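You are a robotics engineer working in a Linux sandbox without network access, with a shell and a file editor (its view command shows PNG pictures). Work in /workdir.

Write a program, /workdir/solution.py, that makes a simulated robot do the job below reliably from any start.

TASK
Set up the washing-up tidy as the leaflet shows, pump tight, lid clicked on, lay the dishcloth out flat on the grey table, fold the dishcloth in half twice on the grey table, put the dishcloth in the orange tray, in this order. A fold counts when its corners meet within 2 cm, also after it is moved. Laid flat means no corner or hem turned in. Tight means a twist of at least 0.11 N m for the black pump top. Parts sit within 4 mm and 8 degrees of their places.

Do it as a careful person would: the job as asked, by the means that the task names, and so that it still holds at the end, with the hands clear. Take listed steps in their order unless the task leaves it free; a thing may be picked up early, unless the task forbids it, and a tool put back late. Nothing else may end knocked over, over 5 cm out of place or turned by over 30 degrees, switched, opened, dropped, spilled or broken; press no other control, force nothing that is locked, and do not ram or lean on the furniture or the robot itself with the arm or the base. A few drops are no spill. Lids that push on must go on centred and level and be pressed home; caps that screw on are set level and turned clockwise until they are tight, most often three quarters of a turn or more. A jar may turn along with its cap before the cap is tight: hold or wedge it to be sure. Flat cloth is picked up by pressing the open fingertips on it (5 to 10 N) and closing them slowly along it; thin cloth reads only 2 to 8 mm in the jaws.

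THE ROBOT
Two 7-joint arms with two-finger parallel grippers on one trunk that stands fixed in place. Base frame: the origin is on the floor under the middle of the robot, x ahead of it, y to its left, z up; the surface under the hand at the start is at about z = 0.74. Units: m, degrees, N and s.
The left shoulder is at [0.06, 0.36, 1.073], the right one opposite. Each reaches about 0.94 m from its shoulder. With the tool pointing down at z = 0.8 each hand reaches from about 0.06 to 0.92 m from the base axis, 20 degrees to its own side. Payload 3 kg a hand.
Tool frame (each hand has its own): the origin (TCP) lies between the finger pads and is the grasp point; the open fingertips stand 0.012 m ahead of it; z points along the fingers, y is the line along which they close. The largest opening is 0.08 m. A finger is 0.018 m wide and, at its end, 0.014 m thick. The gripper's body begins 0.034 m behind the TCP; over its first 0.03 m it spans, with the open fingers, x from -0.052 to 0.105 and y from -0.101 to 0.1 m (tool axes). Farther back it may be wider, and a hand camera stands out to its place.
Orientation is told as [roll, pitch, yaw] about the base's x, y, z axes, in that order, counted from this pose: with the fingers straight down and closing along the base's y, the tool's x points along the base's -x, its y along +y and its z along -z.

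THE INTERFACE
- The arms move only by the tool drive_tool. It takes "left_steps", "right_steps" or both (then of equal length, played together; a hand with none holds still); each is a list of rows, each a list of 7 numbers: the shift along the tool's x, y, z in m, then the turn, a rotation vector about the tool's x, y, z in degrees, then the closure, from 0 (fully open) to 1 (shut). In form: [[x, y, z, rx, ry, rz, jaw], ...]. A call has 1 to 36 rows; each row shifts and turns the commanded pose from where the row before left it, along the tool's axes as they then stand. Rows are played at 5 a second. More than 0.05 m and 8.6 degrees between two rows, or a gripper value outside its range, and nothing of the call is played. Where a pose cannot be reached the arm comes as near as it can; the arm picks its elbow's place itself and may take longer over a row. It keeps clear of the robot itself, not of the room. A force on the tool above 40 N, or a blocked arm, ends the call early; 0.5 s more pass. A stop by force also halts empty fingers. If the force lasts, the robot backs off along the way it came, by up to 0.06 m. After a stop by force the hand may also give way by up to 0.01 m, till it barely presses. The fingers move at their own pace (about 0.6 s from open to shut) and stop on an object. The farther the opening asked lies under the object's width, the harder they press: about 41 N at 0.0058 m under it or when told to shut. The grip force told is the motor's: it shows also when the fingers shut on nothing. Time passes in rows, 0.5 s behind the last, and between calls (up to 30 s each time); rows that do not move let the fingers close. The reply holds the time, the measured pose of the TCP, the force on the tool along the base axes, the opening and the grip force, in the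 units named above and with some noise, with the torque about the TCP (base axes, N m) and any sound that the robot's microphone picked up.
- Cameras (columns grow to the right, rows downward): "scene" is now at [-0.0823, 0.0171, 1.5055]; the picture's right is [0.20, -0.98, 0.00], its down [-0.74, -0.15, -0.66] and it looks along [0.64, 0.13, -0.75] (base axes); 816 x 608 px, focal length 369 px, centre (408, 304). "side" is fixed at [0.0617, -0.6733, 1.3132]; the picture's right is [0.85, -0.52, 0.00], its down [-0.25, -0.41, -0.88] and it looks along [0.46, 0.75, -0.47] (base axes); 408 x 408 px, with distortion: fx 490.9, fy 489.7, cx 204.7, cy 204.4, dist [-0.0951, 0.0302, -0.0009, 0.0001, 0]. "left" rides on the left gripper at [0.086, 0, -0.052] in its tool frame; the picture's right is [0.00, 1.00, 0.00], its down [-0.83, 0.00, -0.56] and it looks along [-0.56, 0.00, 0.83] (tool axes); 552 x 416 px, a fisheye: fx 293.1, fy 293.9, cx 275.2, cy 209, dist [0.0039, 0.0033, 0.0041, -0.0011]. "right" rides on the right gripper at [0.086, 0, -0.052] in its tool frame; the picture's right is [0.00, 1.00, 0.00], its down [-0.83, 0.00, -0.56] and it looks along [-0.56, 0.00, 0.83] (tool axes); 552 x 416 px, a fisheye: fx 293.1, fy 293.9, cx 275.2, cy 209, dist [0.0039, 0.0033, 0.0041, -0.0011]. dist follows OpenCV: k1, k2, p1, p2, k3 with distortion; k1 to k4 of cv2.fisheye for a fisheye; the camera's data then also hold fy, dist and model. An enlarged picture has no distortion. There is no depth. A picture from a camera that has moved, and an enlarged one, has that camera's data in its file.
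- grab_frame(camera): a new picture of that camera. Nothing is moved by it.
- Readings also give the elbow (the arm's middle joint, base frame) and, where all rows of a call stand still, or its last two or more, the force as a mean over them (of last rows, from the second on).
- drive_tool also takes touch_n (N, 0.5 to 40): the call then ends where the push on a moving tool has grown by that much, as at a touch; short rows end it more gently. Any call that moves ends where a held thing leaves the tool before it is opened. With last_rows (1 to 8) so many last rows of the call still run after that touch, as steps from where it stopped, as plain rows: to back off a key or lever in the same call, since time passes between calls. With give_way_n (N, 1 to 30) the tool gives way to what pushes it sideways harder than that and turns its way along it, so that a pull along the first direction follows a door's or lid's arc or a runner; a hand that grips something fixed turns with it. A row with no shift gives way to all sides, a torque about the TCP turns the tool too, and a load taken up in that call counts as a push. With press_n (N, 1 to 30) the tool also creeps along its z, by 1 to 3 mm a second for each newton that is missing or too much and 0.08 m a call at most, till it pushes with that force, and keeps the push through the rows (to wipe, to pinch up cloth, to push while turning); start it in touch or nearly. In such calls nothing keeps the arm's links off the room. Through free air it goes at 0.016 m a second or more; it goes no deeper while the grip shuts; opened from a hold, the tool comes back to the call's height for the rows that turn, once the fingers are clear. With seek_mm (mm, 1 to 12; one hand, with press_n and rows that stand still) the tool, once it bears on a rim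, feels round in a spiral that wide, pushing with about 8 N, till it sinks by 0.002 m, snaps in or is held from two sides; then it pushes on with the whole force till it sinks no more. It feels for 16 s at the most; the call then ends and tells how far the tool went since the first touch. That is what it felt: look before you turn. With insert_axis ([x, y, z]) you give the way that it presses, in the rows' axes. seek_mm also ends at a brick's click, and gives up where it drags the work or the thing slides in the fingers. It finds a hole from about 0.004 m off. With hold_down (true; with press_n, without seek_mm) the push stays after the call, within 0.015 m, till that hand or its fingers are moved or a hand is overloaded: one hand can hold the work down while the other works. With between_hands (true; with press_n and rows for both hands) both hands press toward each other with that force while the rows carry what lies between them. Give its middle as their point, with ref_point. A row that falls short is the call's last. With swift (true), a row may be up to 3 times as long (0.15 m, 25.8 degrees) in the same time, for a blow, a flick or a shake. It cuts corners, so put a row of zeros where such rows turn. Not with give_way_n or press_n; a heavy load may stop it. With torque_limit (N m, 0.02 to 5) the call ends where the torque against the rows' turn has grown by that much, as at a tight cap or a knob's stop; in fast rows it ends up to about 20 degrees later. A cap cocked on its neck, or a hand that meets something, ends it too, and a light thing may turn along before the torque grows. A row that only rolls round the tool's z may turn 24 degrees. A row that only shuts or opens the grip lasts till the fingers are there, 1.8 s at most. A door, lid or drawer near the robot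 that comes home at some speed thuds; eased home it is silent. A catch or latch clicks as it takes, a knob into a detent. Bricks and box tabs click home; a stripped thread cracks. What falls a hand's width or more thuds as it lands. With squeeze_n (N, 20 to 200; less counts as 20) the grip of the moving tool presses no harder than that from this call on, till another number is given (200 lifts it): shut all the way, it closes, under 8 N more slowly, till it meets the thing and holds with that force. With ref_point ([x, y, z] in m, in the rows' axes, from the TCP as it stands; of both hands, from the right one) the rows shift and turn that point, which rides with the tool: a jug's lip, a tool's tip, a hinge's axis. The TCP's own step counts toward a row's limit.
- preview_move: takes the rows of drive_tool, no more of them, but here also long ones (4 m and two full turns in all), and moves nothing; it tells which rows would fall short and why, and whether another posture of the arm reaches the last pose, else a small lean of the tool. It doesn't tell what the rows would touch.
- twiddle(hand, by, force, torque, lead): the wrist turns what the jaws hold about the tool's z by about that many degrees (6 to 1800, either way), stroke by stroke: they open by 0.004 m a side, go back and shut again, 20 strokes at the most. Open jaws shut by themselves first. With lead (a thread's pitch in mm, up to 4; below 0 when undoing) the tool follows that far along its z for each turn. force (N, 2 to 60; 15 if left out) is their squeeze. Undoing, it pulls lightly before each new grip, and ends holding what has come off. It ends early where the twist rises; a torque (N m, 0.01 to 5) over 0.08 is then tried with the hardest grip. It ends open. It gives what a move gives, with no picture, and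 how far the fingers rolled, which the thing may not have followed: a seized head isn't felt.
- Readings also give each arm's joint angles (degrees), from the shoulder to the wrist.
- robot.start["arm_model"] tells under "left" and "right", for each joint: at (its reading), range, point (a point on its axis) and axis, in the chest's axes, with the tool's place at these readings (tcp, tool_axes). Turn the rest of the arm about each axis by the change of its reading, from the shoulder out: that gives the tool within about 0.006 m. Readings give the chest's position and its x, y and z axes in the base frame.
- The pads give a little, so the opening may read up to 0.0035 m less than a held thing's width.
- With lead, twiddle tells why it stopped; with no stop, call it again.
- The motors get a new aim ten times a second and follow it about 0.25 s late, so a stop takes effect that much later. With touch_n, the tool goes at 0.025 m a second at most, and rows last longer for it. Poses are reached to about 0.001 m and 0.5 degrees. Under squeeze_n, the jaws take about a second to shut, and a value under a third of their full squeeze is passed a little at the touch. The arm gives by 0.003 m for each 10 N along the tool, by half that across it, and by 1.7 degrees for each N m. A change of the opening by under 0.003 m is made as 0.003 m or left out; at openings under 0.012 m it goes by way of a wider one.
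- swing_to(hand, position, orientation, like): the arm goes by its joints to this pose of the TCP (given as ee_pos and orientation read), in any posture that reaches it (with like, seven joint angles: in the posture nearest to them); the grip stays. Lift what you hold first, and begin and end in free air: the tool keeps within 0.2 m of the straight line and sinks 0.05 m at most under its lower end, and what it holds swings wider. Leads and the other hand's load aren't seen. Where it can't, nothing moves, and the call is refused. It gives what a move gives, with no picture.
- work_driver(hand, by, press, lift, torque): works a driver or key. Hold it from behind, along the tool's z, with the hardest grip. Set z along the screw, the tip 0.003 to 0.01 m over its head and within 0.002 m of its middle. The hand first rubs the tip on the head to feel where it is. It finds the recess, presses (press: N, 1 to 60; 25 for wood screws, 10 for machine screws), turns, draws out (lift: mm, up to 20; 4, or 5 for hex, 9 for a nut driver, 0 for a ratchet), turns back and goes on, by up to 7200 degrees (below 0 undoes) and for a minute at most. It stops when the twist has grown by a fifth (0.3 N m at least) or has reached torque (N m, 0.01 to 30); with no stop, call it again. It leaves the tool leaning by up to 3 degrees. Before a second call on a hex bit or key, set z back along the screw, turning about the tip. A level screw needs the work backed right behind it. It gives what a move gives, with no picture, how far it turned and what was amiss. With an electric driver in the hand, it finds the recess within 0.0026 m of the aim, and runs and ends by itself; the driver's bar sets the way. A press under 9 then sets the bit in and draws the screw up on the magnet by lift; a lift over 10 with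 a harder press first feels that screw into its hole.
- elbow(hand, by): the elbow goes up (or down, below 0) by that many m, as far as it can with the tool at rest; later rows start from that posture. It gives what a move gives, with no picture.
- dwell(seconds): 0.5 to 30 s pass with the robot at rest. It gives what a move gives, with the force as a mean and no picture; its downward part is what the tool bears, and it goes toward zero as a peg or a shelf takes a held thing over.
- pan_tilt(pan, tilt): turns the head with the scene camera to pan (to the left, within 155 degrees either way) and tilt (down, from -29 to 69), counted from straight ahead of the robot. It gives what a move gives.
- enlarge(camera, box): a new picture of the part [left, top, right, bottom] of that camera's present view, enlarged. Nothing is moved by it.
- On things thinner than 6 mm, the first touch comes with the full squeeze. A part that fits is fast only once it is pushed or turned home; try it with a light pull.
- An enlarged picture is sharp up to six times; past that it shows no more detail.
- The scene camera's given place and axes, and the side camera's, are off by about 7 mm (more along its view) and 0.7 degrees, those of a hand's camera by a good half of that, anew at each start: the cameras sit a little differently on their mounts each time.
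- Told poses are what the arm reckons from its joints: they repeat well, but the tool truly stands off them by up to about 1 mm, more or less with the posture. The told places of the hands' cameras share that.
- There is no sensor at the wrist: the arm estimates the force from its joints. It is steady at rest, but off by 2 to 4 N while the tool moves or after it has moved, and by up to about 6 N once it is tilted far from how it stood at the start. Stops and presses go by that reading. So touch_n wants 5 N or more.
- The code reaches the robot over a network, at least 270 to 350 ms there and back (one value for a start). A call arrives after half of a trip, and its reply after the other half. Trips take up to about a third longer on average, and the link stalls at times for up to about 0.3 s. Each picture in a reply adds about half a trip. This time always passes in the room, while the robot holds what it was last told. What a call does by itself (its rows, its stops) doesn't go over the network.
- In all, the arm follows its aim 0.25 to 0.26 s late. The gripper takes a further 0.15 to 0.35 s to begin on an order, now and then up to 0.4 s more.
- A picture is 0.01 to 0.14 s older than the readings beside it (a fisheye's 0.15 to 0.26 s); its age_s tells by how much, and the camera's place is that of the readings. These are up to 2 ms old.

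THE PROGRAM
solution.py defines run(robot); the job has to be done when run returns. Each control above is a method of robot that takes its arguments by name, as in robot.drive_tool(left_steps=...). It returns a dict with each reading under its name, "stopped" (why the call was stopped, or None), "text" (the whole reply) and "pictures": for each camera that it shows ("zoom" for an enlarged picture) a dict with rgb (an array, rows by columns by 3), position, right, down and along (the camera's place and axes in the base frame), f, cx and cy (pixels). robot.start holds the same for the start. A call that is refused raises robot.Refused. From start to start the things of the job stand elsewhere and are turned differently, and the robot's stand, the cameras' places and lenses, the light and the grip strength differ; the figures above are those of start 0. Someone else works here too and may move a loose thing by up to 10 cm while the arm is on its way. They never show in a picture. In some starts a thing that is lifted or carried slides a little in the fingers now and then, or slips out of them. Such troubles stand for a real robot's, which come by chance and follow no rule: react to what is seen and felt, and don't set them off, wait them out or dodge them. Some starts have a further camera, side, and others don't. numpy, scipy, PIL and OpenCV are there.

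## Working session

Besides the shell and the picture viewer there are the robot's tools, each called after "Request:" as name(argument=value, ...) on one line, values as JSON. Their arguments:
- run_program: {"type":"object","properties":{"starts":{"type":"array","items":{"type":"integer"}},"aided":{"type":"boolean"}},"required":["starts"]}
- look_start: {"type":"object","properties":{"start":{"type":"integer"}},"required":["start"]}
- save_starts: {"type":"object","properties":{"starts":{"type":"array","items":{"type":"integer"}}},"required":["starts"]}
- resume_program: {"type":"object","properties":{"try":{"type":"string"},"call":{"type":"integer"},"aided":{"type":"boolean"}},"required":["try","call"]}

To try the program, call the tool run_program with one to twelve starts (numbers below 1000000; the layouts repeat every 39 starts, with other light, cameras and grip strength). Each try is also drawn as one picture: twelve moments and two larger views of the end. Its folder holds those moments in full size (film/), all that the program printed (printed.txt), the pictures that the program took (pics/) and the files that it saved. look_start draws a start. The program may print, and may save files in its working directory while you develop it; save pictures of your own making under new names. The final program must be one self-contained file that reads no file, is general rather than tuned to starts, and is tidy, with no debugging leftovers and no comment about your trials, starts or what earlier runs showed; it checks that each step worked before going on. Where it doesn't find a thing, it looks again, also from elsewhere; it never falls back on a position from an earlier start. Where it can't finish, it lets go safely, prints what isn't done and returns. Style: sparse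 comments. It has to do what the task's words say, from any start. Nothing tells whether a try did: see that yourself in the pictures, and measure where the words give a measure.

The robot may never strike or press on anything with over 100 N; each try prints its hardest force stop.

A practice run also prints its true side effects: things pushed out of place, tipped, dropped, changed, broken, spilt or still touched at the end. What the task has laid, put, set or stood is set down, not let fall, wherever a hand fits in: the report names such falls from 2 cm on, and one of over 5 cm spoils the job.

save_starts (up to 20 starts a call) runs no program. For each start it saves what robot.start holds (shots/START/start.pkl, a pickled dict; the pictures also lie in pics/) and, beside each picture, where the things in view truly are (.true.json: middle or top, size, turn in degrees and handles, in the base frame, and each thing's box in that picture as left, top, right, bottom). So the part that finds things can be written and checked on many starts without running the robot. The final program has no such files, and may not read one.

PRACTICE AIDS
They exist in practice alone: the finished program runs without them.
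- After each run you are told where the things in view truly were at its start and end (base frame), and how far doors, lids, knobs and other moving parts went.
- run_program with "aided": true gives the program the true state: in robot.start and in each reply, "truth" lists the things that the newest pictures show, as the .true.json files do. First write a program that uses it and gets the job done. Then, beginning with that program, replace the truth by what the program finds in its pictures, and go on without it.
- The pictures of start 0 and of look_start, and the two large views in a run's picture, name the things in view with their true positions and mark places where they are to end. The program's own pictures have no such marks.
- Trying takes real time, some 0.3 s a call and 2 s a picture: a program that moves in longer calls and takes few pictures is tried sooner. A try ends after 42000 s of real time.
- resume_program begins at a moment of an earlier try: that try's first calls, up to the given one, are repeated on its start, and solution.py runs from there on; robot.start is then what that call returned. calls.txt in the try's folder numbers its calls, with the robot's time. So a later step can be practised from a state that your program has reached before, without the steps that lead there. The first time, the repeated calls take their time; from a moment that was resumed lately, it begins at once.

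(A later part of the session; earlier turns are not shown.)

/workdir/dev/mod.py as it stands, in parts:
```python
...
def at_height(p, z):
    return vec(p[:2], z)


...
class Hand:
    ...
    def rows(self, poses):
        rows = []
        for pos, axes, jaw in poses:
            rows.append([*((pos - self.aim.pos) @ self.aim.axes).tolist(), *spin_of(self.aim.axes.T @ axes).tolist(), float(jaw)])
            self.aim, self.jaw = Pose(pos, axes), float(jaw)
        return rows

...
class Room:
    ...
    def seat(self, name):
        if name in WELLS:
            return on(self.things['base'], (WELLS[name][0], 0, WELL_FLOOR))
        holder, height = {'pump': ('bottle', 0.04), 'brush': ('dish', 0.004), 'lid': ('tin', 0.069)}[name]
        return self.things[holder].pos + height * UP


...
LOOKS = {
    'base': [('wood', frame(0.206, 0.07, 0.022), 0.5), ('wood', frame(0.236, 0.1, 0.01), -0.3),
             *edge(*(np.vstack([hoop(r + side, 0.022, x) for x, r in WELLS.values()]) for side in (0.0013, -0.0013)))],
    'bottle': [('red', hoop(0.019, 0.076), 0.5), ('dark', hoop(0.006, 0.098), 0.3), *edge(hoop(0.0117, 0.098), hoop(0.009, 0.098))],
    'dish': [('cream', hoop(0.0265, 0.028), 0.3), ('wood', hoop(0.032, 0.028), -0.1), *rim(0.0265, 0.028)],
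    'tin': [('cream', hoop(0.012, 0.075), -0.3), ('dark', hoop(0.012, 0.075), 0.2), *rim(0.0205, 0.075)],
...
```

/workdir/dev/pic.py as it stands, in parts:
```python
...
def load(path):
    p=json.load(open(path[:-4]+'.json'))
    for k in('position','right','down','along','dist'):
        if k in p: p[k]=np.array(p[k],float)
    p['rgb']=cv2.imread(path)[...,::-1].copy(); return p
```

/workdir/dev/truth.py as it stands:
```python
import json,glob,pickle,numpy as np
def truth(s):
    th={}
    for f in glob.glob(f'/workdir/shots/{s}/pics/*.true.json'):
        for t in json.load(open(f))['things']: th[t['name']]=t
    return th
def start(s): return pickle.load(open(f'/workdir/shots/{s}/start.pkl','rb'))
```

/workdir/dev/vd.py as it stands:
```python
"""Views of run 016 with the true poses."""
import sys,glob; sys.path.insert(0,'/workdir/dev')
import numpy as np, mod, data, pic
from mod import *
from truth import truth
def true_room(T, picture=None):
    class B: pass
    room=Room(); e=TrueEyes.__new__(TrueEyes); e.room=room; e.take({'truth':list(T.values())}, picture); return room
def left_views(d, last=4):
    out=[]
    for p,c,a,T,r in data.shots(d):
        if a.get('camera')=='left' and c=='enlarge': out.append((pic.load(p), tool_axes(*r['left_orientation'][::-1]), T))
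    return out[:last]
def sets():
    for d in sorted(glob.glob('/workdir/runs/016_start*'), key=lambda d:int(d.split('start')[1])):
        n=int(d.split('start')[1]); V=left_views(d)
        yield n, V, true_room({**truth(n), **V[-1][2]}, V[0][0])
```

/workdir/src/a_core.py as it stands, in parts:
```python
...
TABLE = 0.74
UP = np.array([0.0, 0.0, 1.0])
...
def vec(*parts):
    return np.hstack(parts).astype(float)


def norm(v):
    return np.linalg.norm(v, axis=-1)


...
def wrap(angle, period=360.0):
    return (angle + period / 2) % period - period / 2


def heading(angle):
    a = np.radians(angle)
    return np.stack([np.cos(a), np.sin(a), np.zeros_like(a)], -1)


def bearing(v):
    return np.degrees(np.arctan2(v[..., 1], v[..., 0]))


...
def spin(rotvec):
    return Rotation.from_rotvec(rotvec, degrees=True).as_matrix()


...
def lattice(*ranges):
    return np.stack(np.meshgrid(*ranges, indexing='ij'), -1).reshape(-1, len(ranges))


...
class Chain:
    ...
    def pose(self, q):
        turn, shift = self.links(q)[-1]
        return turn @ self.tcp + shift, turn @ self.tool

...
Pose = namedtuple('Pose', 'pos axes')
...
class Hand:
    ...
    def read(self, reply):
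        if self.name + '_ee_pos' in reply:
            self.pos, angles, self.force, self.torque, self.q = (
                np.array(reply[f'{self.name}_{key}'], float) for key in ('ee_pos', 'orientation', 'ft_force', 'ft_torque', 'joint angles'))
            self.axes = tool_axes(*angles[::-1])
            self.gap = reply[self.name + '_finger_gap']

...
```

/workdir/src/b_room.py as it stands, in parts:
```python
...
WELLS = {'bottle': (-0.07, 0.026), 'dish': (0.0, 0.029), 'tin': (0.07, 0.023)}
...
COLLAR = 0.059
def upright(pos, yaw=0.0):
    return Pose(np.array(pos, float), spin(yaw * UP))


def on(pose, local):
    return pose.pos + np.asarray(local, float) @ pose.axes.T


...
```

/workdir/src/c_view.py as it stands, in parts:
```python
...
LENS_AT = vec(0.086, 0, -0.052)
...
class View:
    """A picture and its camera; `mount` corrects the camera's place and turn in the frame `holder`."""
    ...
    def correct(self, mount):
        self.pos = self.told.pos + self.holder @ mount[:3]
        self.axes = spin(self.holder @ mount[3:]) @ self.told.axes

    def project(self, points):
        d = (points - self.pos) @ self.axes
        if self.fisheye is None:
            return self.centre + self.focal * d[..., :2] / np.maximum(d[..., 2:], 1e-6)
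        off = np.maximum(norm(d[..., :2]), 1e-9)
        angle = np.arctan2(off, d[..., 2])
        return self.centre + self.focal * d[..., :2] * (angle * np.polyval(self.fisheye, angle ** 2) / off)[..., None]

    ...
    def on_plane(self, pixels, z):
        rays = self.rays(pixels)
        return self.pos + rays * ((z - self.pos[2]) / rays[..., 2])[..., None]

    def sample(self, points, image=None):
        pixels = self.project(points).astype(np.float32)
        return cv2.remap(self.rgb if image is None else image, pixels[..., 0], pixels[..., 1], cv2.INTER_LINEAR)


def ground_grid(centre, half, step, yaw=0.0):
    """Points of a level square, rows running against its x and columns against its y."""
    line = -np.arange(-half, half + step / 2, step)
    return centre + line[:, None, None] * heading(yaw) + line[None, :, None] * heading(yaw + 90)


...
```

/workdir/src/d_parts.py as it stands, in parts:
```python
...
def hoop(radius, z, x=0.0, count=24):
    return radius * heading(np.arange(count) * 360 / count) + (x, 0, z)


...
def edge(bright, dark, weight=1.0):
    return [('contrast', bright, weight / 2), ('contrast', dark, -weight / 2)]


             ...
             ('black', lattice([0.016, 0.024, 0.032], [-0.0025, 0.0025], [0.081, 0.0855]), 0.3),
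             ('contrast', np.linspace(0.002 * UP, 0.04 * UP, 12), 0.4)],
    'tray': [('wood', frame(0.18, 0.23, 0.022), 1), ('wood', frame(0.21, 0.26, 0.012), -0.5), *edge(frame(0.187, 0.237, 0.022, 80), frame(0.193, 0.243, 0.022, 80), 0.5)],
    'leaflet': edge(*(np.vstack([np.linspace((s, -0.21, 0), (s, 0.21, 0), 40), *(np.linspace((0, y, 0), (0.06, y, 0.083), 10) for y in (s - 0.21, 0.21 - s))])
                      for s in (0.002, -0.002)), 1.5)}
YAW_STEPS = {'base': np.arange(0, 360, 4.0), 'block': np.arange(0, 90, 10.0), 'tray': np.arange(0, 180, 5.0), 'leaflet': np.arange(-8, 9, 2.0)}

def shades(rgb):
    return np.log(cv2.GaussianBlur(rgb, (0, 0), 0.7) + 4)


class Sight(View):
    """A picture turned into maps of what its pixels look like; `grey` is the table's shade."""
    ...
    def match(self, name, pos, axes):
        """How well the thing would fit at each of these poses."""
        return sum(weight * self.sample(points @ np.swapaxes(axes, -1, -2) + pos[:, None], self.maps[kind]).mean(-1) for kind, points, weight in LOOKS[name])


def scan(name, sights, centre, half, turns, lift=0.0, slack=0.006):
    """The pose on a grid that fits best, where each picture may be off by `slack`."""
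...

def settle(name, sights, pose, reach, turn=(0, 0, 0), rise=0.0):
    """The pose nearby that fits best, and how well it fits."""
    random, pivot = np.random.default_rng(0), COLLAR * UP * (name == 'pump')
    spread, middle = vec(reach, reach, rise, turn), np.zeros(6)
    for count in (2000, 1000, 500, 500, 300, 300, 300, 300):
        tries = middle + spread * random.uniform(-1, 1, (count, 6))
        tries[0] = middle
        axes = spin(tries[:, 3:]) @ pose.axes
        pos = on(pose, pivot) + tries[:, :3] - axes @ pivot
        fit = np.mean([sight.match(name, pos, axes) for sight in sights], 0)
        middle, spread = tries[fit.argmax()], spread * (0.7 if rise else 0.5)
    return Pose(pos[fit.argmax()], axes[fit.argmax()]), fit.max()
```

```bash
cd /workdir; python3 - <<'E'
s=open('src/d_parts.py').read()
s=s.replace("YAW_STEPS =","LOOKS.update({name + ' well': edge(hoop(r + 0.0013, 0.022, count=48), hoop(r - 0.0013, 0.022, count=48)) for name, (_, r) in WELLS.items()})\nYAW_STEPS =")
open('src/d_parts.py','w').write(s)
E
python3 dev/build.py mod src/a_core.py src/b_room.py src/c_view.py dev/aided.py src/d_parts.py src/e_sheet.py
cat > dev/v3.py <<'E'
from vd import *
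import time,pickle
np.set_printoptions(linewidth=200,suppress=True)
MARKS={'bottle well':.022,'dish well':.022,'tin well':.022,'bottle':.098,'dish':.028,'tin':.075,'lid':.017}
def calibrate(S,things,TT=None):
    things={**things,**{n+' well':Pose(on(things['base'],(x,0,0)),np.eye(3)) for n,(x,_) in WELLS.items()}}
    seen=[np.array([s.project(on(settle(name,[s],things[name],0.012)[0],z*UP)) for name,z in MARKS.items()]) for s in S]
    z=np.array(list(MARKS.values()))+TABLE
    TT=np.array([things[k].pos[:2] for k in MARKS])
    def res(m,t=0):
        pts=[]
        for s,px in zip(S,seen):
            s.correct(m); pts.append(s.on_plane(px,z)[:,:2])
        pts=np.array(pts)
        e=pts-TT; e=e-e.mean((0,1))
        return np.r_[((pts-pts.mean(0))/0.0004).ravel(),(norm(pts[:,0]-pts[:,2])-0.14)/0.0002,t*e.ravel()/0.0005,m[:3]/0.004,m[3:]/0.4]
    t=least_squares(res,np.zeros(6),x_scale=[.004]*3+[.4]*3,loss='soft_l1',args=(1,)).x
    r=least_squares(res,np.zeros(6),x_scale=[.004]*3+[.4]*3,loss='soft_l1'); e=res(r.x)
    return r.x,e[:42],t
def hover_error(m,t,d):
    P=vec(0,0,d); ray=spin(t[3:]).T@(P-LENS_AT-t[:3]); ray=spin(m[3:])@ray; c=LENS_AT+m[:3]
    return ((c+ray*(d-c[2])/ray[2])-P)[:2]*1000
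if __name__=='__main__':
  E={}; M={}
  for n,V,room in sets():
    G=ground_grid(vec(.58,.22,TABLE),0.12,0.005)
    grey=np.median(View(V[0][0]).sample(G,shades(View(V[0][0]).rgb)).reshape(-1,3),0)
    S=[Sight(p,h,np.zeros(6),grey) for p,h,T in (V[0],V[1],V[3])]
    m,e,t=calibrate(S,room.things); M[n]=m
    out=[];D={}
    for name in ('base','bottle','dish','tin','lid','brush','block'):
        T=room.things[name]; P,f=settle(name,S,T,0.008,(0,0,6*(name in YAW_STEPS)))
        D[name]=(P.pos-T.pos)[:2]*1000
    c=np.median(list(D.values()),0)
    for name,d in D.items():
        d=d-c; E.setdefault(name,[]).append(d)
        out.append('%s %4.1f %4.1f'%(name[:3],*d))
    print(n,(m*[1e3,1e3,1e3,1,1,1]).round(1),'rms %.2f'%np.sqrt(np.mean(e**2)),'hover',hover_error(m,t,.1).round(1),c.round(1),'|'.join(out))
  for k,v in E.items(): print(k,np.mean(v,0).round(2),np.std(v,0).round(2))
  pickle.dump(M,open('mounts.pkl','wb'))
E
cd dev; python3 v3.py
```

```text
0 [ 2.8 -2.5 -1.8  0.1  0.2  0.1] rms 0.59 hover [-0.  -0.1] [-1.  0.] bas -0.3 -0.4|bot  0.4  1.1|dis -0.7  0.3|tin  0.6 -0.1|lid -0.8  0.0|bru  0.0  0.4|blo  0.4 -0.5
1 [ 0.3 -3.1 -6.1 -0.1 -0.5  0. ] rms 0.59 hover [-0.1  0. ] [ 0.6 -1.5] bas  0.2  0.0|bot  0.0  0.7|dis  0.4 -0.1|tin -0.8  0.4|lid -0.0 -0.2|bru  0.8 -1.3|blo -0.7  0.1
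2 [-0.1  1.3  3.9  0.1  0.  -0. ] rms 0.48 hover [ 0.2 -0.2] [ 0.3 -0.2] bas -0.0  0.0|bot -0.5  0.0|dis  0.5 -0.9|tin -0.4 -0.2|lid  0.6  0.2|bru  1.7  0.1|blo  0.0 -0.6
3 [ 0.1  0.1 -7.6  0.1 -0.   0.1] rms 0.75 hover [-0.2  0. ] [-0.3 -0.7] bas  0.0  0.1|bot -0.3 -0.7|dis  0.6 -1.2|tin  0.3  0.4|lid  0.7 -0.8|bru -1.3  2.1|blo -0.0  0.0
7 [ 0.2 -0.8 -4.6  0.6 -0.   0.1] rms 0.56 hover [-0.1  0.3] [0.1 0.1] bas -0.9 -2.1|bot  1.0 -0.7|dis  0.0  0.0|tin  0.7  1.0|lid  0.1  0.9|bru -1.1  0.9|blo -0.9 -0.5
8 [ 2.6  1.6 -3.6  0.1 -0.2 -0. ] rms 0.59 hover [ 0.4 -0.2] [-0.3 -2.4] bas  1.1  2.2|bot  1.1  0.0|dis -0.5 -0.7|tin  0.9  0.9|lid  0.0 -1.3|bru -1.5 -0.8|blo -0.1  0.9
9 [-3.2 -0.4  3.3 -0.3  0.5 -0.3] rms 0.71 hover [0.1 0. ] [-1.1 -0.6] bas -0.0  1.2|bot -0.6  0.0|dis  0.2 -0.8|tin  0.8  0.5|lid  0.7 -0.2|bru -0.9 -0.4|blo  0.0  0.1
10 [ 5.3  2.4 -6.1  0.2 -0.   0. ] rms 0.53 hover [-0.2 -0.1] [-0.6  0.5] bas -0.0  1.1|bot  0.0  0.2|dis  0.9 -0.2|tin  0.1 -1.0|lid  0.5 -0.5|bru -1.4  0.0|blo -0.6  0.9
11 [-5.6  1.1  2.   0.1 -0.2  0.1] rms 0.45 hover [-0.1  0. ] [ 0.2 -0.3] bas  0.6 -0.5|bot -0.1  0.0|dis -0.3 -0.5|tin  0.4  0.2|lid  0.0 -1.0|bru -0.6  0.5|blo  0.3  0.0
14 [-1.9  5.3  1.4  0.3 -0.2 -0.1] rms 0.54 hover [ 0. -0.] [1.1 0.1] bas  0.4  0.1|bot  0.2 -0.2|dis -0.5 -0.7|tin -0.4 -0.2|lid  0.1  0.1|bru  0.0  0.4|blo -0.3  0.0
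15 [-2.2 -0.1  1.6  0.3 -0.2  0.1] rms 0.52 hover [ 0.1 -0. ] [-0.7 -0.8] bas  0.9 -0.6|bot -0.3 -0.3|dis  1.4  0.6|tin  0.0  1.2|lid -0.5  0.0|bru  0.2  0.8|blo -0.1 -1.0
16 [-1.3  3.5  1.  -0.2  0.3  0.1] rms 0.55 hover [ 0.  -0.1] [-0.   0.4] bas  0.1  0.0|bot  0.2  0.6|dis  0.0  0.0|tin -0.3 -0.3|lid  0.4 -0.5|bru -0.3 -0.1|blo -0.0  0.1
base [0.17 0.08] [0.51 1.02]
bottle [0.09 0.07] [0.51 0.5 ]
dish [ 0.16 -0.35] [0.59 0.51]
tin [0.15 0.23] [0.51 0.61]
lid [ 0.15 -0.27] [0.46 0.57]
brush [-0.37  0.21] [0.93 0.82]
block [-0.19 -0.05] [0.38 0.53]
```

```bash
cd /workdir; python3 - <<'E'
s=open('src/d_parts.py').read()
i=s.index('def settle')
s=s[:i]+'''def settle(name, sights, pose, reach, turn=(0, 0, 0), rise=0.0):
    """The pose nearby that fits best, and how well it fits."""
    random, pivot = np.random.default_rng(0), COLLAR * UP * (name == 'pump')
    spread = vec(reach, reach, rise, turn)
    count = 150 * np.count_nonzero(spread)
    tries = spread * random.uniform(-1, 1, (5 * count, 6))
    for _ in range(14 if rise else 9):
        axes = spin(tries[:, 3:]) @ pose.axes
        pos = on(pose, pivot) + tries[:, :3] - axes @ pivot
        fit = np.mean([sight.match(name, pos, axes) for sight in sights], 0)
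        best, spread = tries[np.argsort(-fit)[:10]], spread * (0.75 if rise else 0.6)
        tries = np.vstack([best, np.repeat(best, count // 10, 0) + spread * random.normal(0, 0.25, (count, 6))])
    return Pose(pos[fit.argmax()], axes[fit.argmax()]), fit.max()


def lying(yaw, side, tilt=0):
    """Axes of a pump that lies with its head toward `yaw`, its spout to one side and its head that much lower than its tube."""
    return spin(yaw * UP) @ spin([0, 90 + tilt, 0]) @ spin(side * 66 * UP)


def ridge(sight, start, across, along, span):
    """Contrast along a line on the table top, as the median over parallel lines."""
    steps = np.arange(0, span, 0.0005)[:, None, None] * across + start
    return steps[:, 0], np.median(sight.sample(steps + np.linspace(0, 1, 60)[:, None] * along, sight.maps['light']), 1)
'''
open('src/d_parts.py','w').write(s)
E
python3 dev/build.py mod src/a_core.py src/b_room.py src/c_view.py dev/aided.py src/d_parts.py src/e_sheet.py
cd dev; python3 v3.py | tail -7;  cat > v6.py <<'E'
from v3 import *
M=pickle.load(open('mounts.pkl','rb'))
for n,V,room in sets():
    G=ground_grid(vec(.58,.22,TABLE),0.12,0.005)
    grey=np.median(View(V[0][0]).sample(G,shades(View(V[0][0]).rgb)).reshape(-1,3),0)
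    S=[Sight(p,h,M[n],grey) for p,h,T in V]
    o=[]
    for s in (S[0],S[3]):
        P,l=ridge(s,vec(.2,0.05,TABLE),heading(0),vec(0,.45,0),.3); g=ndimage.gaussian_filter1d(l,2,order=1); i=g.argmax(); g2=g.copy(); g2[max(i-12,0):i+12]=0
        o.append('front %.1f (%.3f/%.3f)'%(1000*(P[i,0]-room.front),g[i],g2.max()))
        P,l=ridge(s,vec(room.front+.02,0.45,TABLE),heading(90),vec(.3,0,0),.3); g=ndimage.gaussian_filter1d(l,2,order=1); i=g.argmin(); g2=g.copy(); g2[max(i-20,0):i+20]=0
        o.append('wall %.1f (%.3f/%.3f)'%(1000*(P[i,1]-room.wall),g[i],g2.min()))
    t0=time.time()
    L=scan('leaflet',[S[0],S[1],S[3]],vec(room.front+.46,room.wall-.32,TABLE),0.08,[spin(y*UP) for y in YAW_STEPS['leaflet']],slack=0.002); L,f=settle('leaflet',[S[0],S[1],S[3]],L,.004,(0,0,2)); T=room.things['leaflet']
    o.append('leaflet %s %.1f %.2f'%(((L.pos-T.pos)[:2]*1000).round(),bearing(L.axes[:,0])-bearing(T.axes[:,0]),f))
    L=scan('tray',[S[2]],vec(room.front+.25,room.wall-.75,TABLE),0.15,[spin(y*UP) for y in YAW_STEPS['tray']],slack=0.002); L,f=settle('tray',[S[2]],L,.006,(0,0,4)); T=room.things['tray']
    o.append('tray %s %.1f %.2f'%(((L.pos-T.pos)[:2]*1000).round(),wrap(bearing(L.axes[:,0])-bearing(T.axes[:,0]),180),f))
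    t1=time.time()
    A=[S[0],S[1],S[3]]
    L=scan('pump',A,vec(room.front+.25,room.wall-.3,TABLE),0.28,[lying(y,sd,8) for y in range(0,360,15) for sd in(1,-1)],lift=0.025,slack=0.002)
    L,f=settle('pump',A,L,.006,(20,20,20),.008); T=room.things['pump']
    U=min((settle('pump',A,upright(room.things['block'].pos+.006*UP,y),.002,(0,0,45)) for y in (0,90,180,270)),key=lambda r:-r[1])
    if U[1]>f: L=U[0]
    o.append('pump %s ax %.0f sp %.0f el %.0f z %.1f %.2f/%.2f %.1fs %.1fs'%(((on(L,COLLAR*UP)-on(T,COLLAR*UP))*1000).round(),np.degrees(np.arccos(L.axes[:,2]@T.axes[:,2])),np.degrees(np.arccos(L.axes[:,0]@T.axes[:,0])),np.degrees(np.arcsin(L.axes[2,2])),1000*(on(L,COLLAR*UP)[2]-TABLE),f,U[1],t1-t0,time.time()-t1))
    print(n,' | '.join(o))
E
python3 v6.py
```

```text
base [0.16 0.1 ] [0.49 0.99]
bottle [0.07 0.08] [0.5  0.51]
dish [ 0.17 -0.33] [0.58 0.49]
tin [0.16 0.24] [0.51 0.58]
lid [ 0.15 -0.24] [0.45 0.55]
brush [-0.37  0.21] [0.89 0.82]
block [-0.18 -0.04] [0.38 0.53]
0 front -6.5 (0.097/0.018) | wall -9.5 (-0.132/-0.010) | front -6.5 (0.074/0.011) | wall -9.5 (-0.137/-0.016) | leaflet [2. 2.] -0.5 0.60 | tray [-1.  0.] -0.4 0.69 | pump [-217.  -81.   -9.] ax 129 sp 126 el 22 z 8.8 1.21/0.38 2.7s 5.7s
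1 front -4.0 (0.109/0.009) | wall -11.5 (-0.147/-0.006) | front -86.5 (0.165/0.079) | wall -11.0 (-0.177/-0.007) | leaflet [ 39. -16.] -0.9 0.44 | tray [ 0. -1.] -0.1 1.03 | pump [ 0. -4. -5.] ax 7 sp 28 el -7 z 12.0 1.34/0.47 2.5s 5.4s
2 front -4.0 (0.086/0.082) | wall -10.5 (-0.135/-0.003) | front -84.5 (0.172/0.062) | wall -10.0 (-0.184/-0.008) | leaflet [ 2. 45.] 0.3 0.44 | tray [ 5. -4.] 0.1 0.93 | pump [ 1.  0. -3.] ax 3 sp 23 el -3 z 14.6 1.43/0.43 2.5s 5.3s
3 front -93.5 (0.212/0.078) | wall -11.0 (-0.089/-0.008) | front -83.0 (0.181/0.054) | wall -11.0 (-0.129/-0.010) | leaflet [4. 4.] -0.2 0.72 | tray [-0. -2.] 0.6 0.99 | pump [ 1. -0. -2.] ax 1 sp 36 el -1 z 15.6 1.41/0.39 2.4s 5.4s
7 front -144.5 (0.167/0.115) | wall -9.5 (-0.141/-0.014) | front -133.0 (0.150/0.091) | wall -9.5 (-0.177/-0.015) | leaflet [  4. -32.] -0.8 0.35 | tray [-2.  1.] 0.3 1.02 | pump [-2.  0. -2.] ax 5 sp 38 el -5 z 15.0 1.43/0.28 2.5s 6.4s
8 front -3.5 (0.058/0.010) | wall -12.5 (-0.124/-0.006) | front -36.0 (0.189/0.036) | wall -12.5 (-0.131/-0.006) | leaflet [4. 4.] -0.1 0.72 | tray [ 5. -3.] 0.8 0.64 | pump [-171.  175.   10.] ax 81 sp 79 el -15 z 27.8 1.19/0.35 2.6s 5.6s
9 front -6.0 (0.088/0.024) | wall -10.5 (-0.175/-0.013) | front -6.0 (0.060/0.003) | wall -9.5 (-0.171/-0.022) | leaflet [4. 5.] -0.1 0.63 | tray [ 1. -0.] 0.8 1.07 | pump [-1.  1. -3.] ax 61 sp 70 el -20 z 17.4 1.46/0.27 2.7s 5.2s
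10 front -92.0 (0.230/0.076) | wall -9.0 (-0.151/-0.009) | front -79.5 (0.169/0.046) | wall -9.0 (-0.168/-0.021) | leaflet [3. 8.] 0.4 0.76 | tray [1. 1.] 1.1 0.99 | pump [-301. -117.  -53.] ax 114 sp 81 el -24 z 12.4 0.93/0.91 2.3s 5.1s
11 front -93.0 (0.237/0.084) | wall -10.0 (-0.138/-0.005) | front -83.0 (0.193/0.062) | wall -10.0 (-0.194/-0.004) | leaflet [5. 3.] 0.2 0.59 | tray [ 2. 11.] 0.1 0.72 | pump [ 2.  1. -1.] ax 2 sp 10 el -2 z 16.5 1.45/0.28 2.4s 4.9s
14 front -3.0 (0.109/0.008) | wall -10.0 (-0.177/-0.011) | front -165.0 (0.128/0.075) | wall -9.5 (-0.202/-0.011) | leaflet [ 8. 51.] -0.4 0.62 | tray [ 2. -0.] -0.6 0.69 | pump [ 1.  1. -3.] ax 1 sp 12 el 0 z 14.2 1.38/0.27 2.4s 4.7s
15 front -91.0 (0.242/0.084) | wall -9.5 (-0.147/-0.005) | front -79.0 (0.194/0.051) | wall -10.0 (-0.171/-0.006) | leaflet [4. 1.] -0.5 0.70 | tray [-1. -2.] -0.3 1.04 | pump [-265. -151.  -55.] ax 114 sp 120 el -24 z 10.4 1.12/1.02 2.3s 4.8s
16 front -5.0 (0.130/0.031) | wall -9.5 (-0.179/-0.004) | front -169.5 (0.112/0.086) | wall -9.5 (-0.194/-0.008) | leaflet [5. 3.] -0.5 0.54 | tray [ 0. -0.] 0.2 0.95 | pump [ 1.  1. -3.] ax 59 sp 99 el -19 z 17.5 1.40/0.42 2.3s 4.9s
```

```bash
cd /workdir/dev; python3 -c "
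from truth import truth
print(truth(0)['grey table'])"; cat > v7.py <<'E'
from v3 import *
M=pickle.load(open('mounts.pkl','rb')); rows=[]
for n,V,room in sets():
    if n not in (1,3,7,9,16,10,15,8): continue
    G=ground_grid(vec(.58,.22,TABLE),0.12,0.005)
    grey=np.median(View(V[0][0]).sample(G,shades(View(V[0][0]).rgb)).reshape(-1,3),0)
    A=[Sight(p,h,M[n],grey) for p,h,T in (V[0],V[1],V[3])]
    T=room.things['pump']
    if T.axes[2,2]>.7:
        L,f=min((settle('pump',A,upright(room.things['block'].pos+.006*UP,y),.002,(0,0,45)) for y in (0,90,180,270)),key=lambda r:-r[1])
    else:
        L=scan('pump',A,at_height(T.pos,TABLE),0.08,[lying(y,sd,8) for y in range(0,360,15) for sd in(1,-1)],lift=0.025,slack=0.002)
        L=Pose(L.pos+(TABLE+.0175-on(L,COLLAR*UP)[2])*UP,L.axes)
        L,f=settle('pump',A,L,.006,(20,20,20),1e-6)
    print(n,f,'el %.0f spout el %.0f'%tuple(np.degrees(np.arcsin(L.axes[2,[2,0]]))))
    ims=[]
    for s in A:
        c=s.project(on(L,.05*UP)); k=2.4
        im=cv2.warpAffine(np.clip(s.rgb*1.7,0,255).astype(np.uint8)[...,::-1],np.array([[k,0,130-k*c[0]],[0,k,130-k*c[1]]]),(260,260),flags=cv2.INTER_CUBIC)
        for _,P,_ in LOOKS['pump']:
            for p in (s.project(on(L,P))-c)*k+130: cv2.circle(im,tuple(p.round().astype(int)),1,(0,255,0),-1)
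        ims.append(im)
    rows.append(np.hstack(ims))
cv2.imwrite('v/a.png',np.hstack([np.vstack(rows[:4]),np.vstack(rows[4:])]))
E
python3 v7.py
```

```text
{'name': 'grey table', 'top': [0.748, 0.14, 0.74], 'size': [0.89, 0.705], 'yaw': -90.0}
1 1.3554164 el -3 spout el -63
3 1.4076313 el -1 spout el -62
7 1.4169153 el -4 spout el -62
8 1.0218905 el -4 spout el -21
9 1.4499618 el -18 spout el -28
10 0.9092842 el 90 spout el 0
15 1.0189515 el 90 spout el 0
16 1.3990378 el -19 spout el -15
```

View /workdir/dev/v/a.png

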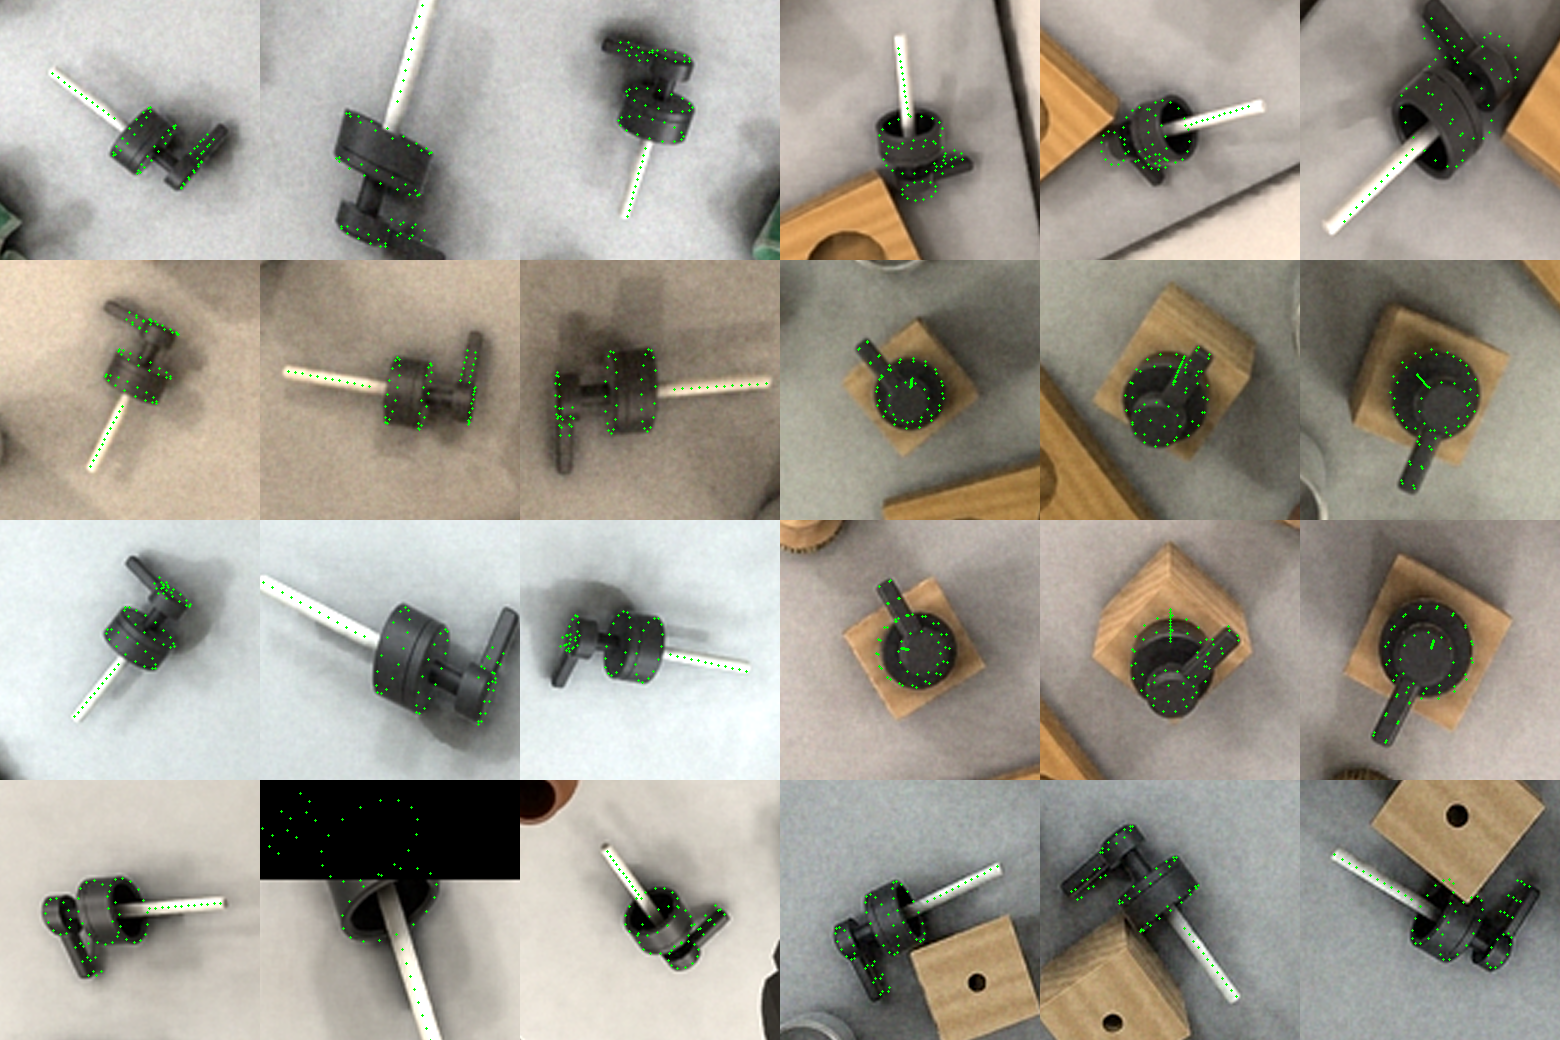

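```bash
cd /workdir; python3 - <<'E'
s=open('src/d_parts.py').read()
s=s.replace("""             ('contrast', np.linspace(0.002 * UP, 0.04 * UP, 12), 0.4)],""","""             *edge(lattice([0], [0], np.linspace(0.002, 0.04, 8)), np.vstack([hoop(0.0048, z, count=6) for z in (0.005, 0.02, 0.035)]), 0.8),
             *edge(hoop(0.001, 0.001), hoop(0.001, -0.003), 0.3)],""")
i=s.index("    'leaflet': edge"); j=s.index("LOOKS.update")
s=s[:i].rstrip(',\n')+'}\n'+s[j:]
s=s.replace(", 'leaflet': np.arange(-8, 9, 2.0)}","}")
open('src/d_parts.py','w').write(s)
E
python3 dev/build.py mod src/a_core.py src/b_room.py src/c_view.py dev/aided.py src/d_parts.py src/e_sheet.py
cd dev; cat > v8.py <<'E'
from v3 import *
M=pickle.load(open('mounts.pkl','rb'))
N=['bottle','dish','tin','lid','brush','block']; C={}
for n,V,room in sets():
    G=ground_grid(vec(.58,.22,TABLE),0.12,0.005)
    grey=np.median(View(V[0][0]).sample(G,shades(View(V[0][0]).rgb)).reshape(-1,3),0)
    A=[Sight(p,h,M[n],grey) for p,h,T in (V[0],V[1],V[3])]
    T=room.things
    for a in N:
        for b in N+['base']:
            C.setdefault((a,b),[]).append(settle(a,A,upright(at_height(T[b].pos,TABLE),bearing(T[b].axes[:,0])),0.02 if a!=b else .005,(0,0,45*(a=='block')))[1])
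    if T['pump'].axes[2,2]<.7:
        L=scan('pump',A,at_height(T['pump'].pos,TABLE),0.08,[lying(y,sd,8) for y in range(0,360,15) for sd in(1,-1)],lift=0.025,slack=0.002)
        o=[]
        for tilt,roll,h in ((0,66,.017),(17.3,78,.0188)):
            for sd in(1,-1):
                ax=spin(bearing(L.axes[:,2])*UP)@spin([0,90+tilt,0])@spin(sd*roll*UP)
                P,f=settle('pump',A,Pose(at_height(on(L,COLLAR*UP),TABLE+h)-ax@(COLLAR*UP),ax),.006,(0,0,15)); o.append((f,P))
        P=max(o,key=lambda a:a[0])[1]
        print(n,np.round([a[0] for a in o],2),((on(P,COLLAR*UP)-on(T['pump'],COLLAR*UP))*1000).round(1),'%.1f'%wrap(bearing(P.axes[:,2])-bearing(T['pump'].axes[:,2])),[((on(settle('pump',[s],P,.006,(0,0,10))[0],COLLAR*UP)-on(P,COLLAR*UP))[:2]*1000).round(1).tolist() for s in A])
for a in N: print('%-7s'%a,*['%s %.2f..%.2f'%(b,min(C[a,b]),max(C[a,b])) for b in N+['base']],sep=' | ')
E
python3 v8.py
```

```text
0 [1.61 1.36 1.29 1.14] [-1.6  0.3 -0.5] -1.6 [[-0.0, 0.0], [0.3, -0.2], [-0.3, -0.4]]
1 [1.54 1.3  1.38 1.12] [ 0.8 -1.7 -0.5] 1.1 [[0.4, -0.3], [-0.1, 0.4], [-0.2, 0.1]]
2 [1.64 1.32 1.41 1.19] [-0.5  0.1 -0.5] -1.4 [[-0.0, -0.3], [0.6, 0.4], [-0.6, -1.1]]
3 [1.59 1.54 1.18 1.16] [ 0.8  0.1 -0.5] -1.4 [[0.4, -0.1], [-0.9, -0.5], [-0.4, 0.1]]
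7 [1.58 1.5  1.16 1.08] [-1.8  1.  -0.5] -2.5 [[0.2, 0.1], [-0.0, 0.1], [0.1, -0.0]]
8 [1.29 1.16 0.96 0.91] [ 2.2 -4.9 -0.5] 0.8 [[0.0, 0.1], [-0.2, 0.3], [0.2, -0.4]]
9 [1.36 1.1  1.71 1.45] [-0.9  0.6 -1.3] 62.5 [[0.3, 0.1], [-0.4, -0.4], [0.4, 0.5]]
11 [1.63 1.42 1.34 1.19] [ 0.9  0.4 -0.5] -1.2 [[-0.5, 0.1], [0.6, 0.4], [-0.2, -0.7]]
14 [1.56 1.36 1.3  1.13] [ 0.9  0.7 -0.5] -1.1 [[0.5, 0.0], [-0.0, -0.3], [-0.7, -0.1]]
16 [1.19 0.91 1.59 1.31] [ 1.8 -0.4 -1.3] 62.7 [[-0.5, 0.1], [-1.0, 0.5], [0.5, -0.3]]
bottle  | bottle 1.60..1.69 | dish 0.19..0.32 | tin 0.27..0.53 | lid 0.03..0.40 | brush 0.10..0.29 | block 0.14..0.48 | base 0.39..0.57
dish    | bottle 0.33..0.50 | dish 1.06..1.43 | tin 0.13..0.25 | lid 0.19..0.26 | brush 0.24..0.32 | block 0.30..0.37 | base 0.35..0.43
tin     | bottle 0.06..0.15 | dish 0.03..0.17 | tin 1.12..1.41 | lid -0.00..0.13 | brush 0.02..0.11 | block -0.05..0.45 | base -0.05..0.05
lid     | bottle 0.02..0.22 | dish 0.00..0.25 | tin 0.01..0.24 | lid 0.97..1.41 | brush 0.34..0.79 | block 0.15..0.51 | base 0.18..0.54
brush   | bottle 0.11..0.34 | dish 0.18..0.40 | tin 0.10..0.20 | lid 0.54..0.77 | brush 0.71..0.99 | block 0.29..0.61 | base 0.19..0.41
block   | bottle 0.73..0.87 | dish 0.27..0.43 | tin 0.27..0.52 | lid 0.29..0.38 | brush 0.37..0.63 | block 1.08..1.70 | base 0.69..0.76
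```

```bash
cd /workdir/dev; cat > lay3.py <<'E'
from vd import *
def layout(n):
    T=truth(n); room=true_room(T)
    if T['black pump top']['tilt']>100:
        p=room.things['pump']; ax=spin((bearing(p.axes[:,2])+62.6)*UP)@spin([0,107.3,0])@spin(78*UP)
        room.things['pump']=Pose(at_height(on(p,COLLAR*UP),TABLE+.0188)-ax@(COLLAR*UP),ax)
    return room
if __name__=='__main__':
  for n in range(20):
    try: r=layout(n)
    except KeyError as e: print(n,'missing',e); continue
    if 'base' not in r.things: print(n,'no base',list(r.things)); continue
    b=r.seat('bottle'); t=r.seat('tin'); L=r.things['leaflet']
    print(n,len(r.things),'front %.3f'%r.front,'bottle seat',b[:2].round(3),'wall %.3f'%(r.wall-b[1]),'leaf %.3f'%(L.pos[0]-b[0]),'| tin wall %.3f leaf %.3f'%(r.wall-t[1],L.pos[0]-t[0]),'foot %.3f'%(L.pos[0]-r.front),
      '| min wall',min((round(r.wall-p.pos[1],3),k) for k,p in r.things.items()), 'min y',min((round(p.pos[1],3),k) for k,p in r.things.items() if k not in('tray','leaflet')))
E
python3 lay3.py; grep -h "pump" ../runs/011_start*/printed.txt 2>/dev/null | head -3; ls ../runs/011_start*/ | head -20
```

```text
0 10 front 0.396 bottle seat [0.738 0.328] wall 0.271 leaf 0.106 | tin wall 0.131 leaf 0.108 foot 0.448 | min wall (np.float64(0.074), 'tin') min y (np.float64(0.242), 'lid')
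1 10 front 0.296 bottle seat [0.624 0.402] wall 0.147 leaf 0.120 | tin wall 0.283 leaf 0.090 foot 0.448 | min wall (np.float64(0.052), 'tin') min y (np.float64(0.124), 'lid')
2 10 front 0.296 bottle seat [0.671 0.409] wall 0.140 leaf 0.103 | tin wall 0.280 leaf 0.118 foot 0.479 | min wall (np.float64(0.076), 'tin') min y (np.float64(0.167), 'brush')
3 10 front 0.296 bottle seat [0.528 0.445] wall 0.104 leaf 0.215 | tin wall 0.114 leaf 0.076 foot 0.448 | min wall (np.float64(0.054), 'brush') min y (np.float64(0.129), 'dish')
4 10 front 0.396 bottle seat [0.795 0.389] wall 0.260 leaf 0.049 | tin wall 0.140 leaf 0.121 foot 0.448 | min wall (np.float64(0.085), 'dish') min y (np.float64(0.298), 'lid')
5 10 front 0.345 bottle seat [0.674 0.267] wall 0.332 leaf 0.120 | tin wall 0.200 leaf 0.074 foot 0.448 | min wall (np.float64(0.07), 'pump') min y (np.float64(0.235), 'tin')
6 10 front 0.345 bottle seat [0.711 0.223] wall 0.326 leaf 0.083 | tin wall 0.186 leaf 0.081 foot 0.448 | min wall (np.float64(0.027), 'bottle') min y (np.float64(0.197), 'brush')
7 10 front 0.345 bottle seat [0.682 0.432] wall 0.167 leaf 0.112 | tin wall 0.303 leaf 0.076 foot 0.448 | min wall (np.float64(0.04), 'tin') min y (np.float64(0.211), 'pump')
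8 10 front 0.245 bottle seat [0.581 0.433] wall 0.166 leaf 0.113 | tin wall 0.306 leaf 0.111 foot 0.448 | min wall (np.float64(0.037), 'brush') min y (np.float64(0.23), 'pump')
9 10 front 0.396 bottle seat [0.806 0.29 ] wall 0.259 leaf 0.038 | tin wall 0.121 leaf 0.064 foot 0.448 | min wall (np.float64(0.043), 'bottle') min y (np.float64(0.214), 'tin')
10 10 front 0.296 bottle seat [0.68  0.483] wall 0.116 leaf 0.064 | tin wall 0.256 leaf 0.064 foot 0.448 | min wall (np.float64(0.139), 'bottle') min y (np.float64(0.246), 'dish')
11 10 front 0.296 bottle seat [0.61  0.439] wall 0.110 leaf 0.134 | tin wall 0.250 leaf 0.136 foot 0.448 | min wall (np.float64(0.055), 'tin') min y (np.float64(0.202), 'lid')
12 10 front 0.446 bottle seat [0.868 0.392] wall 0.157 leaf 0.026 | tin wall 0.293 leaf 0.056 foot 0.448 | min wall (np.float64(0.112), 'dish') min y (np.float64(0.196), 'bottle')
13 10 front 0.345 bottle seat [0.712 0.462] wall 0.137 leaf 0.082 | tin wall 0.277 leaf 0.070 foot 0.448 | min wall (np.float64(0.071), 'dish') min y (np.float64(0.14), 'lid')
14 10 front 0.396 bottle seat [0.75  0.354] wall 0.195 leaf 0.094 | tin wall 0.331 leaf 0.058 foot 0.448 | min wall (np.float64(0.074), 'tin') min y (np.float64(0.195), 'lid')
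15 10 front 0.296 bottle seat [0.662 0.352] wall 0.197 leaf 0.082 | tin wall 0.057 leaf 0.090 foot 0.448 | min wall (np.float64(0.096), 'dish') min y (np.float64(0.209), 'bottle')
16 10 front 0.396 bottle seat [0.718 0.413] wall 0.186 leaf 0.126 | tin wall 0.318 leaf 0.078 foot 0.448 | min wall (np.float64(0.101), 'bottle') min y (np.float64(0.243), 'lid')
17 10 front 0.296 bottle seat [0.696 0.328] wall 0.221 leaf 0.048 | tin wall 0.085 leaf 0.082 foot 0.448 | min wall (np.float64(0.087), 'bottle') min y (np.float64(0.102), 'tin')
18 10 front 0.296 bottle seat [0.648 0.365] wall 0.184 leaf 0.096 | tin wall 0.324 leaf 0.104 foot 0.448 | min wall (np.float64(0.081), 'brush') min y (np.float64(0.181), 'lid')
19 10 front 0.396 bottle seat [0.774 0.411] wall 0.188 leaf 0.070 | tin wall 0.320 leaf 0.118 foot 0.448 | min wall (np.float64(0.045), 'brush') min y (np.float64(0.261), 'tin')
../runs/011_start132/:
calls.txt
film
film.png
log.txt
pics
printed.txt
rec.pkl
solution.py

../runs/011_start15/:
calls.txt
film
film.png
log.txt
pics
printed.txt
rec.pkl
solution.py
```

```bash
cd /workdir/runs; ls -d 011_* | tr '\n' ' '; cat 011_start15/printed.txt | head; for d in 011_start15 011_start132; do echo $d; grep -E "drive" $d/log.txt | tail -75 | awk '{print}' | grep -E "g0.03" | sed -E 's/ +#[0-9]+ t[0-9.]+ drive//; s/L\[[0-9.]+,[0-9.]+,/z /; s/o\[[-0-9.]+,[-0-9.]+,/yaw /; s/T\[[-0-9.]+,[-0-9.]+,/Tz /' | cut -c1-120 | tail -42; done
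```

```text
011_start132 011_start15 011_start166 011_start54 011_start93 011_start15
011_start132
[6]  z 0.8384] yaw 17.9] F[-2.1,1.5,1.1] Tz 0.15] g0.0337 STOP:row 2 (left hand): the held thing left the tool 
[28] {'touch_n': 5} z 0.8496] yaw -9.8] F[-1.2,1.6,2.6] Tz 0.03] g0.0333 STOP:row 24 (left hand): touch 
[6] {'press_n': 8} z 0.8495] yaw -9.9] F[-2.6,1.7,7.8] Tz 0.02] g0.0333  {'mean force': [-2.74, 1.73, 7.44]}
[1]  z 0.8501] yaw -9.8] F[-1.3,1.4,2.0] Tz 0.06] g0.0333  
[1]  z 0.8528] yaw 35.0] F[-0.5,0.4,2.1] Tz 0.21] g0.0330  
[1]  z 0.8524] yaw 35.0] F[-3.6,1.7,17.0] Tz 0.14] g0.0330  
[18] {'torque_limit': 0.3} z 0.8515] yaw -54.7] F[0.2,1.5,15.1] Tz 0.27] g0.0330  
[1]  z 0.8522] yaw -54.7] F[-0.4,-0.1,1.9] Tz 0.25] g0.0330  
[1]  z 0.8532] yaw 35.1] F[-0.1,0.7,1.1] Tz 0.09] g0.0327  
[1]  z 0.8531] yaw 35.1] F[-5.3,0.9,18.8] Tz 0.23] g0.0327  
[18] {'torque_limit': 0.3} z 0.8517] yaw -55.1] F[-4.9,-0.1,16.7] Tz 0.12] g0.0327  
[1]  z 0.8525] yaw -55.2] F[-1.0,1.6,1.6] Tz 0.19] g0.0327  
[1]  z 0.8529] yaw 35.1] F[-1.0,0.7,1.0] Tz 0.17] g0.0327  
[1]  z 0.8527] yaw 35.1] F[-6.2,1.7,21.2] Tz 0.25] g0.0327  
[19] {'torque_limit': 0.3} z 0.8508] yaw -55.2] F[-3.2,0.0,20.1] Tz 0.16] g0.0327  
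[1]  z 0.8513] yaw -55.2] F[-1.6,1.1,1.8] Tz 0.38] g0.0327  
[1]  z 0.851] yaw 35.2] F[-2.7,-1.2,1.2] Tz 0.19] g0.0330  
[1]  z 0.851] yaw 35.2] F[-6.1,0.3,21.2] Tz 0.09] g0.0327  
[19] {'torque_limit': 0.3} z 0.8499] yaw -54.8] F[-2.2,0.0,18.1] Tz 0.14] g0.0327  
[1]  z 0.8508] yaw -54.8] F[-1.5,-0.3,1.8] Tz 0.16] g0.0327  
[1]  z 0.8512] yaw 35.0] F[-1.9,-0.7,0.1] Tz 0.15] g0.0327  
[1]  z 0.8509] yaw 35.1] F[-5.5,-0.1,18.5] Tz 0.2] g0.0327  
[1]  z 0.8498] yaw -4.8] F[-0.9,-0.3,1.6] Tz 0.28] g0.0330  
[1]  z 0.8513] yaw 35.1] F[-0.6,1.5,5.8] Tz 0.05] g0.0373  
[1]  z 0.8512] yaw 35.1] F[-5.0,1.7,21.4] Tz 0.14] g0.0370  
[1]  z 0.8512] yaw -5.0] F[-0.1,0.1,6.5] Tz 0.27] g0.0376  
[1]  z 0.8493] yaw 35.4] F[-1.4,-0.6,1.7] Tz 0.25] g0.0333  
[1]  z 0.8491] yaw 35.4] F[-7.0,0.0,17.7] Tz 0.3] g0.0333  
[1]  z 0.849] yaw -4.7] F[-0.9,0.7,1.3] Tz 0.19] g0.0333  
```

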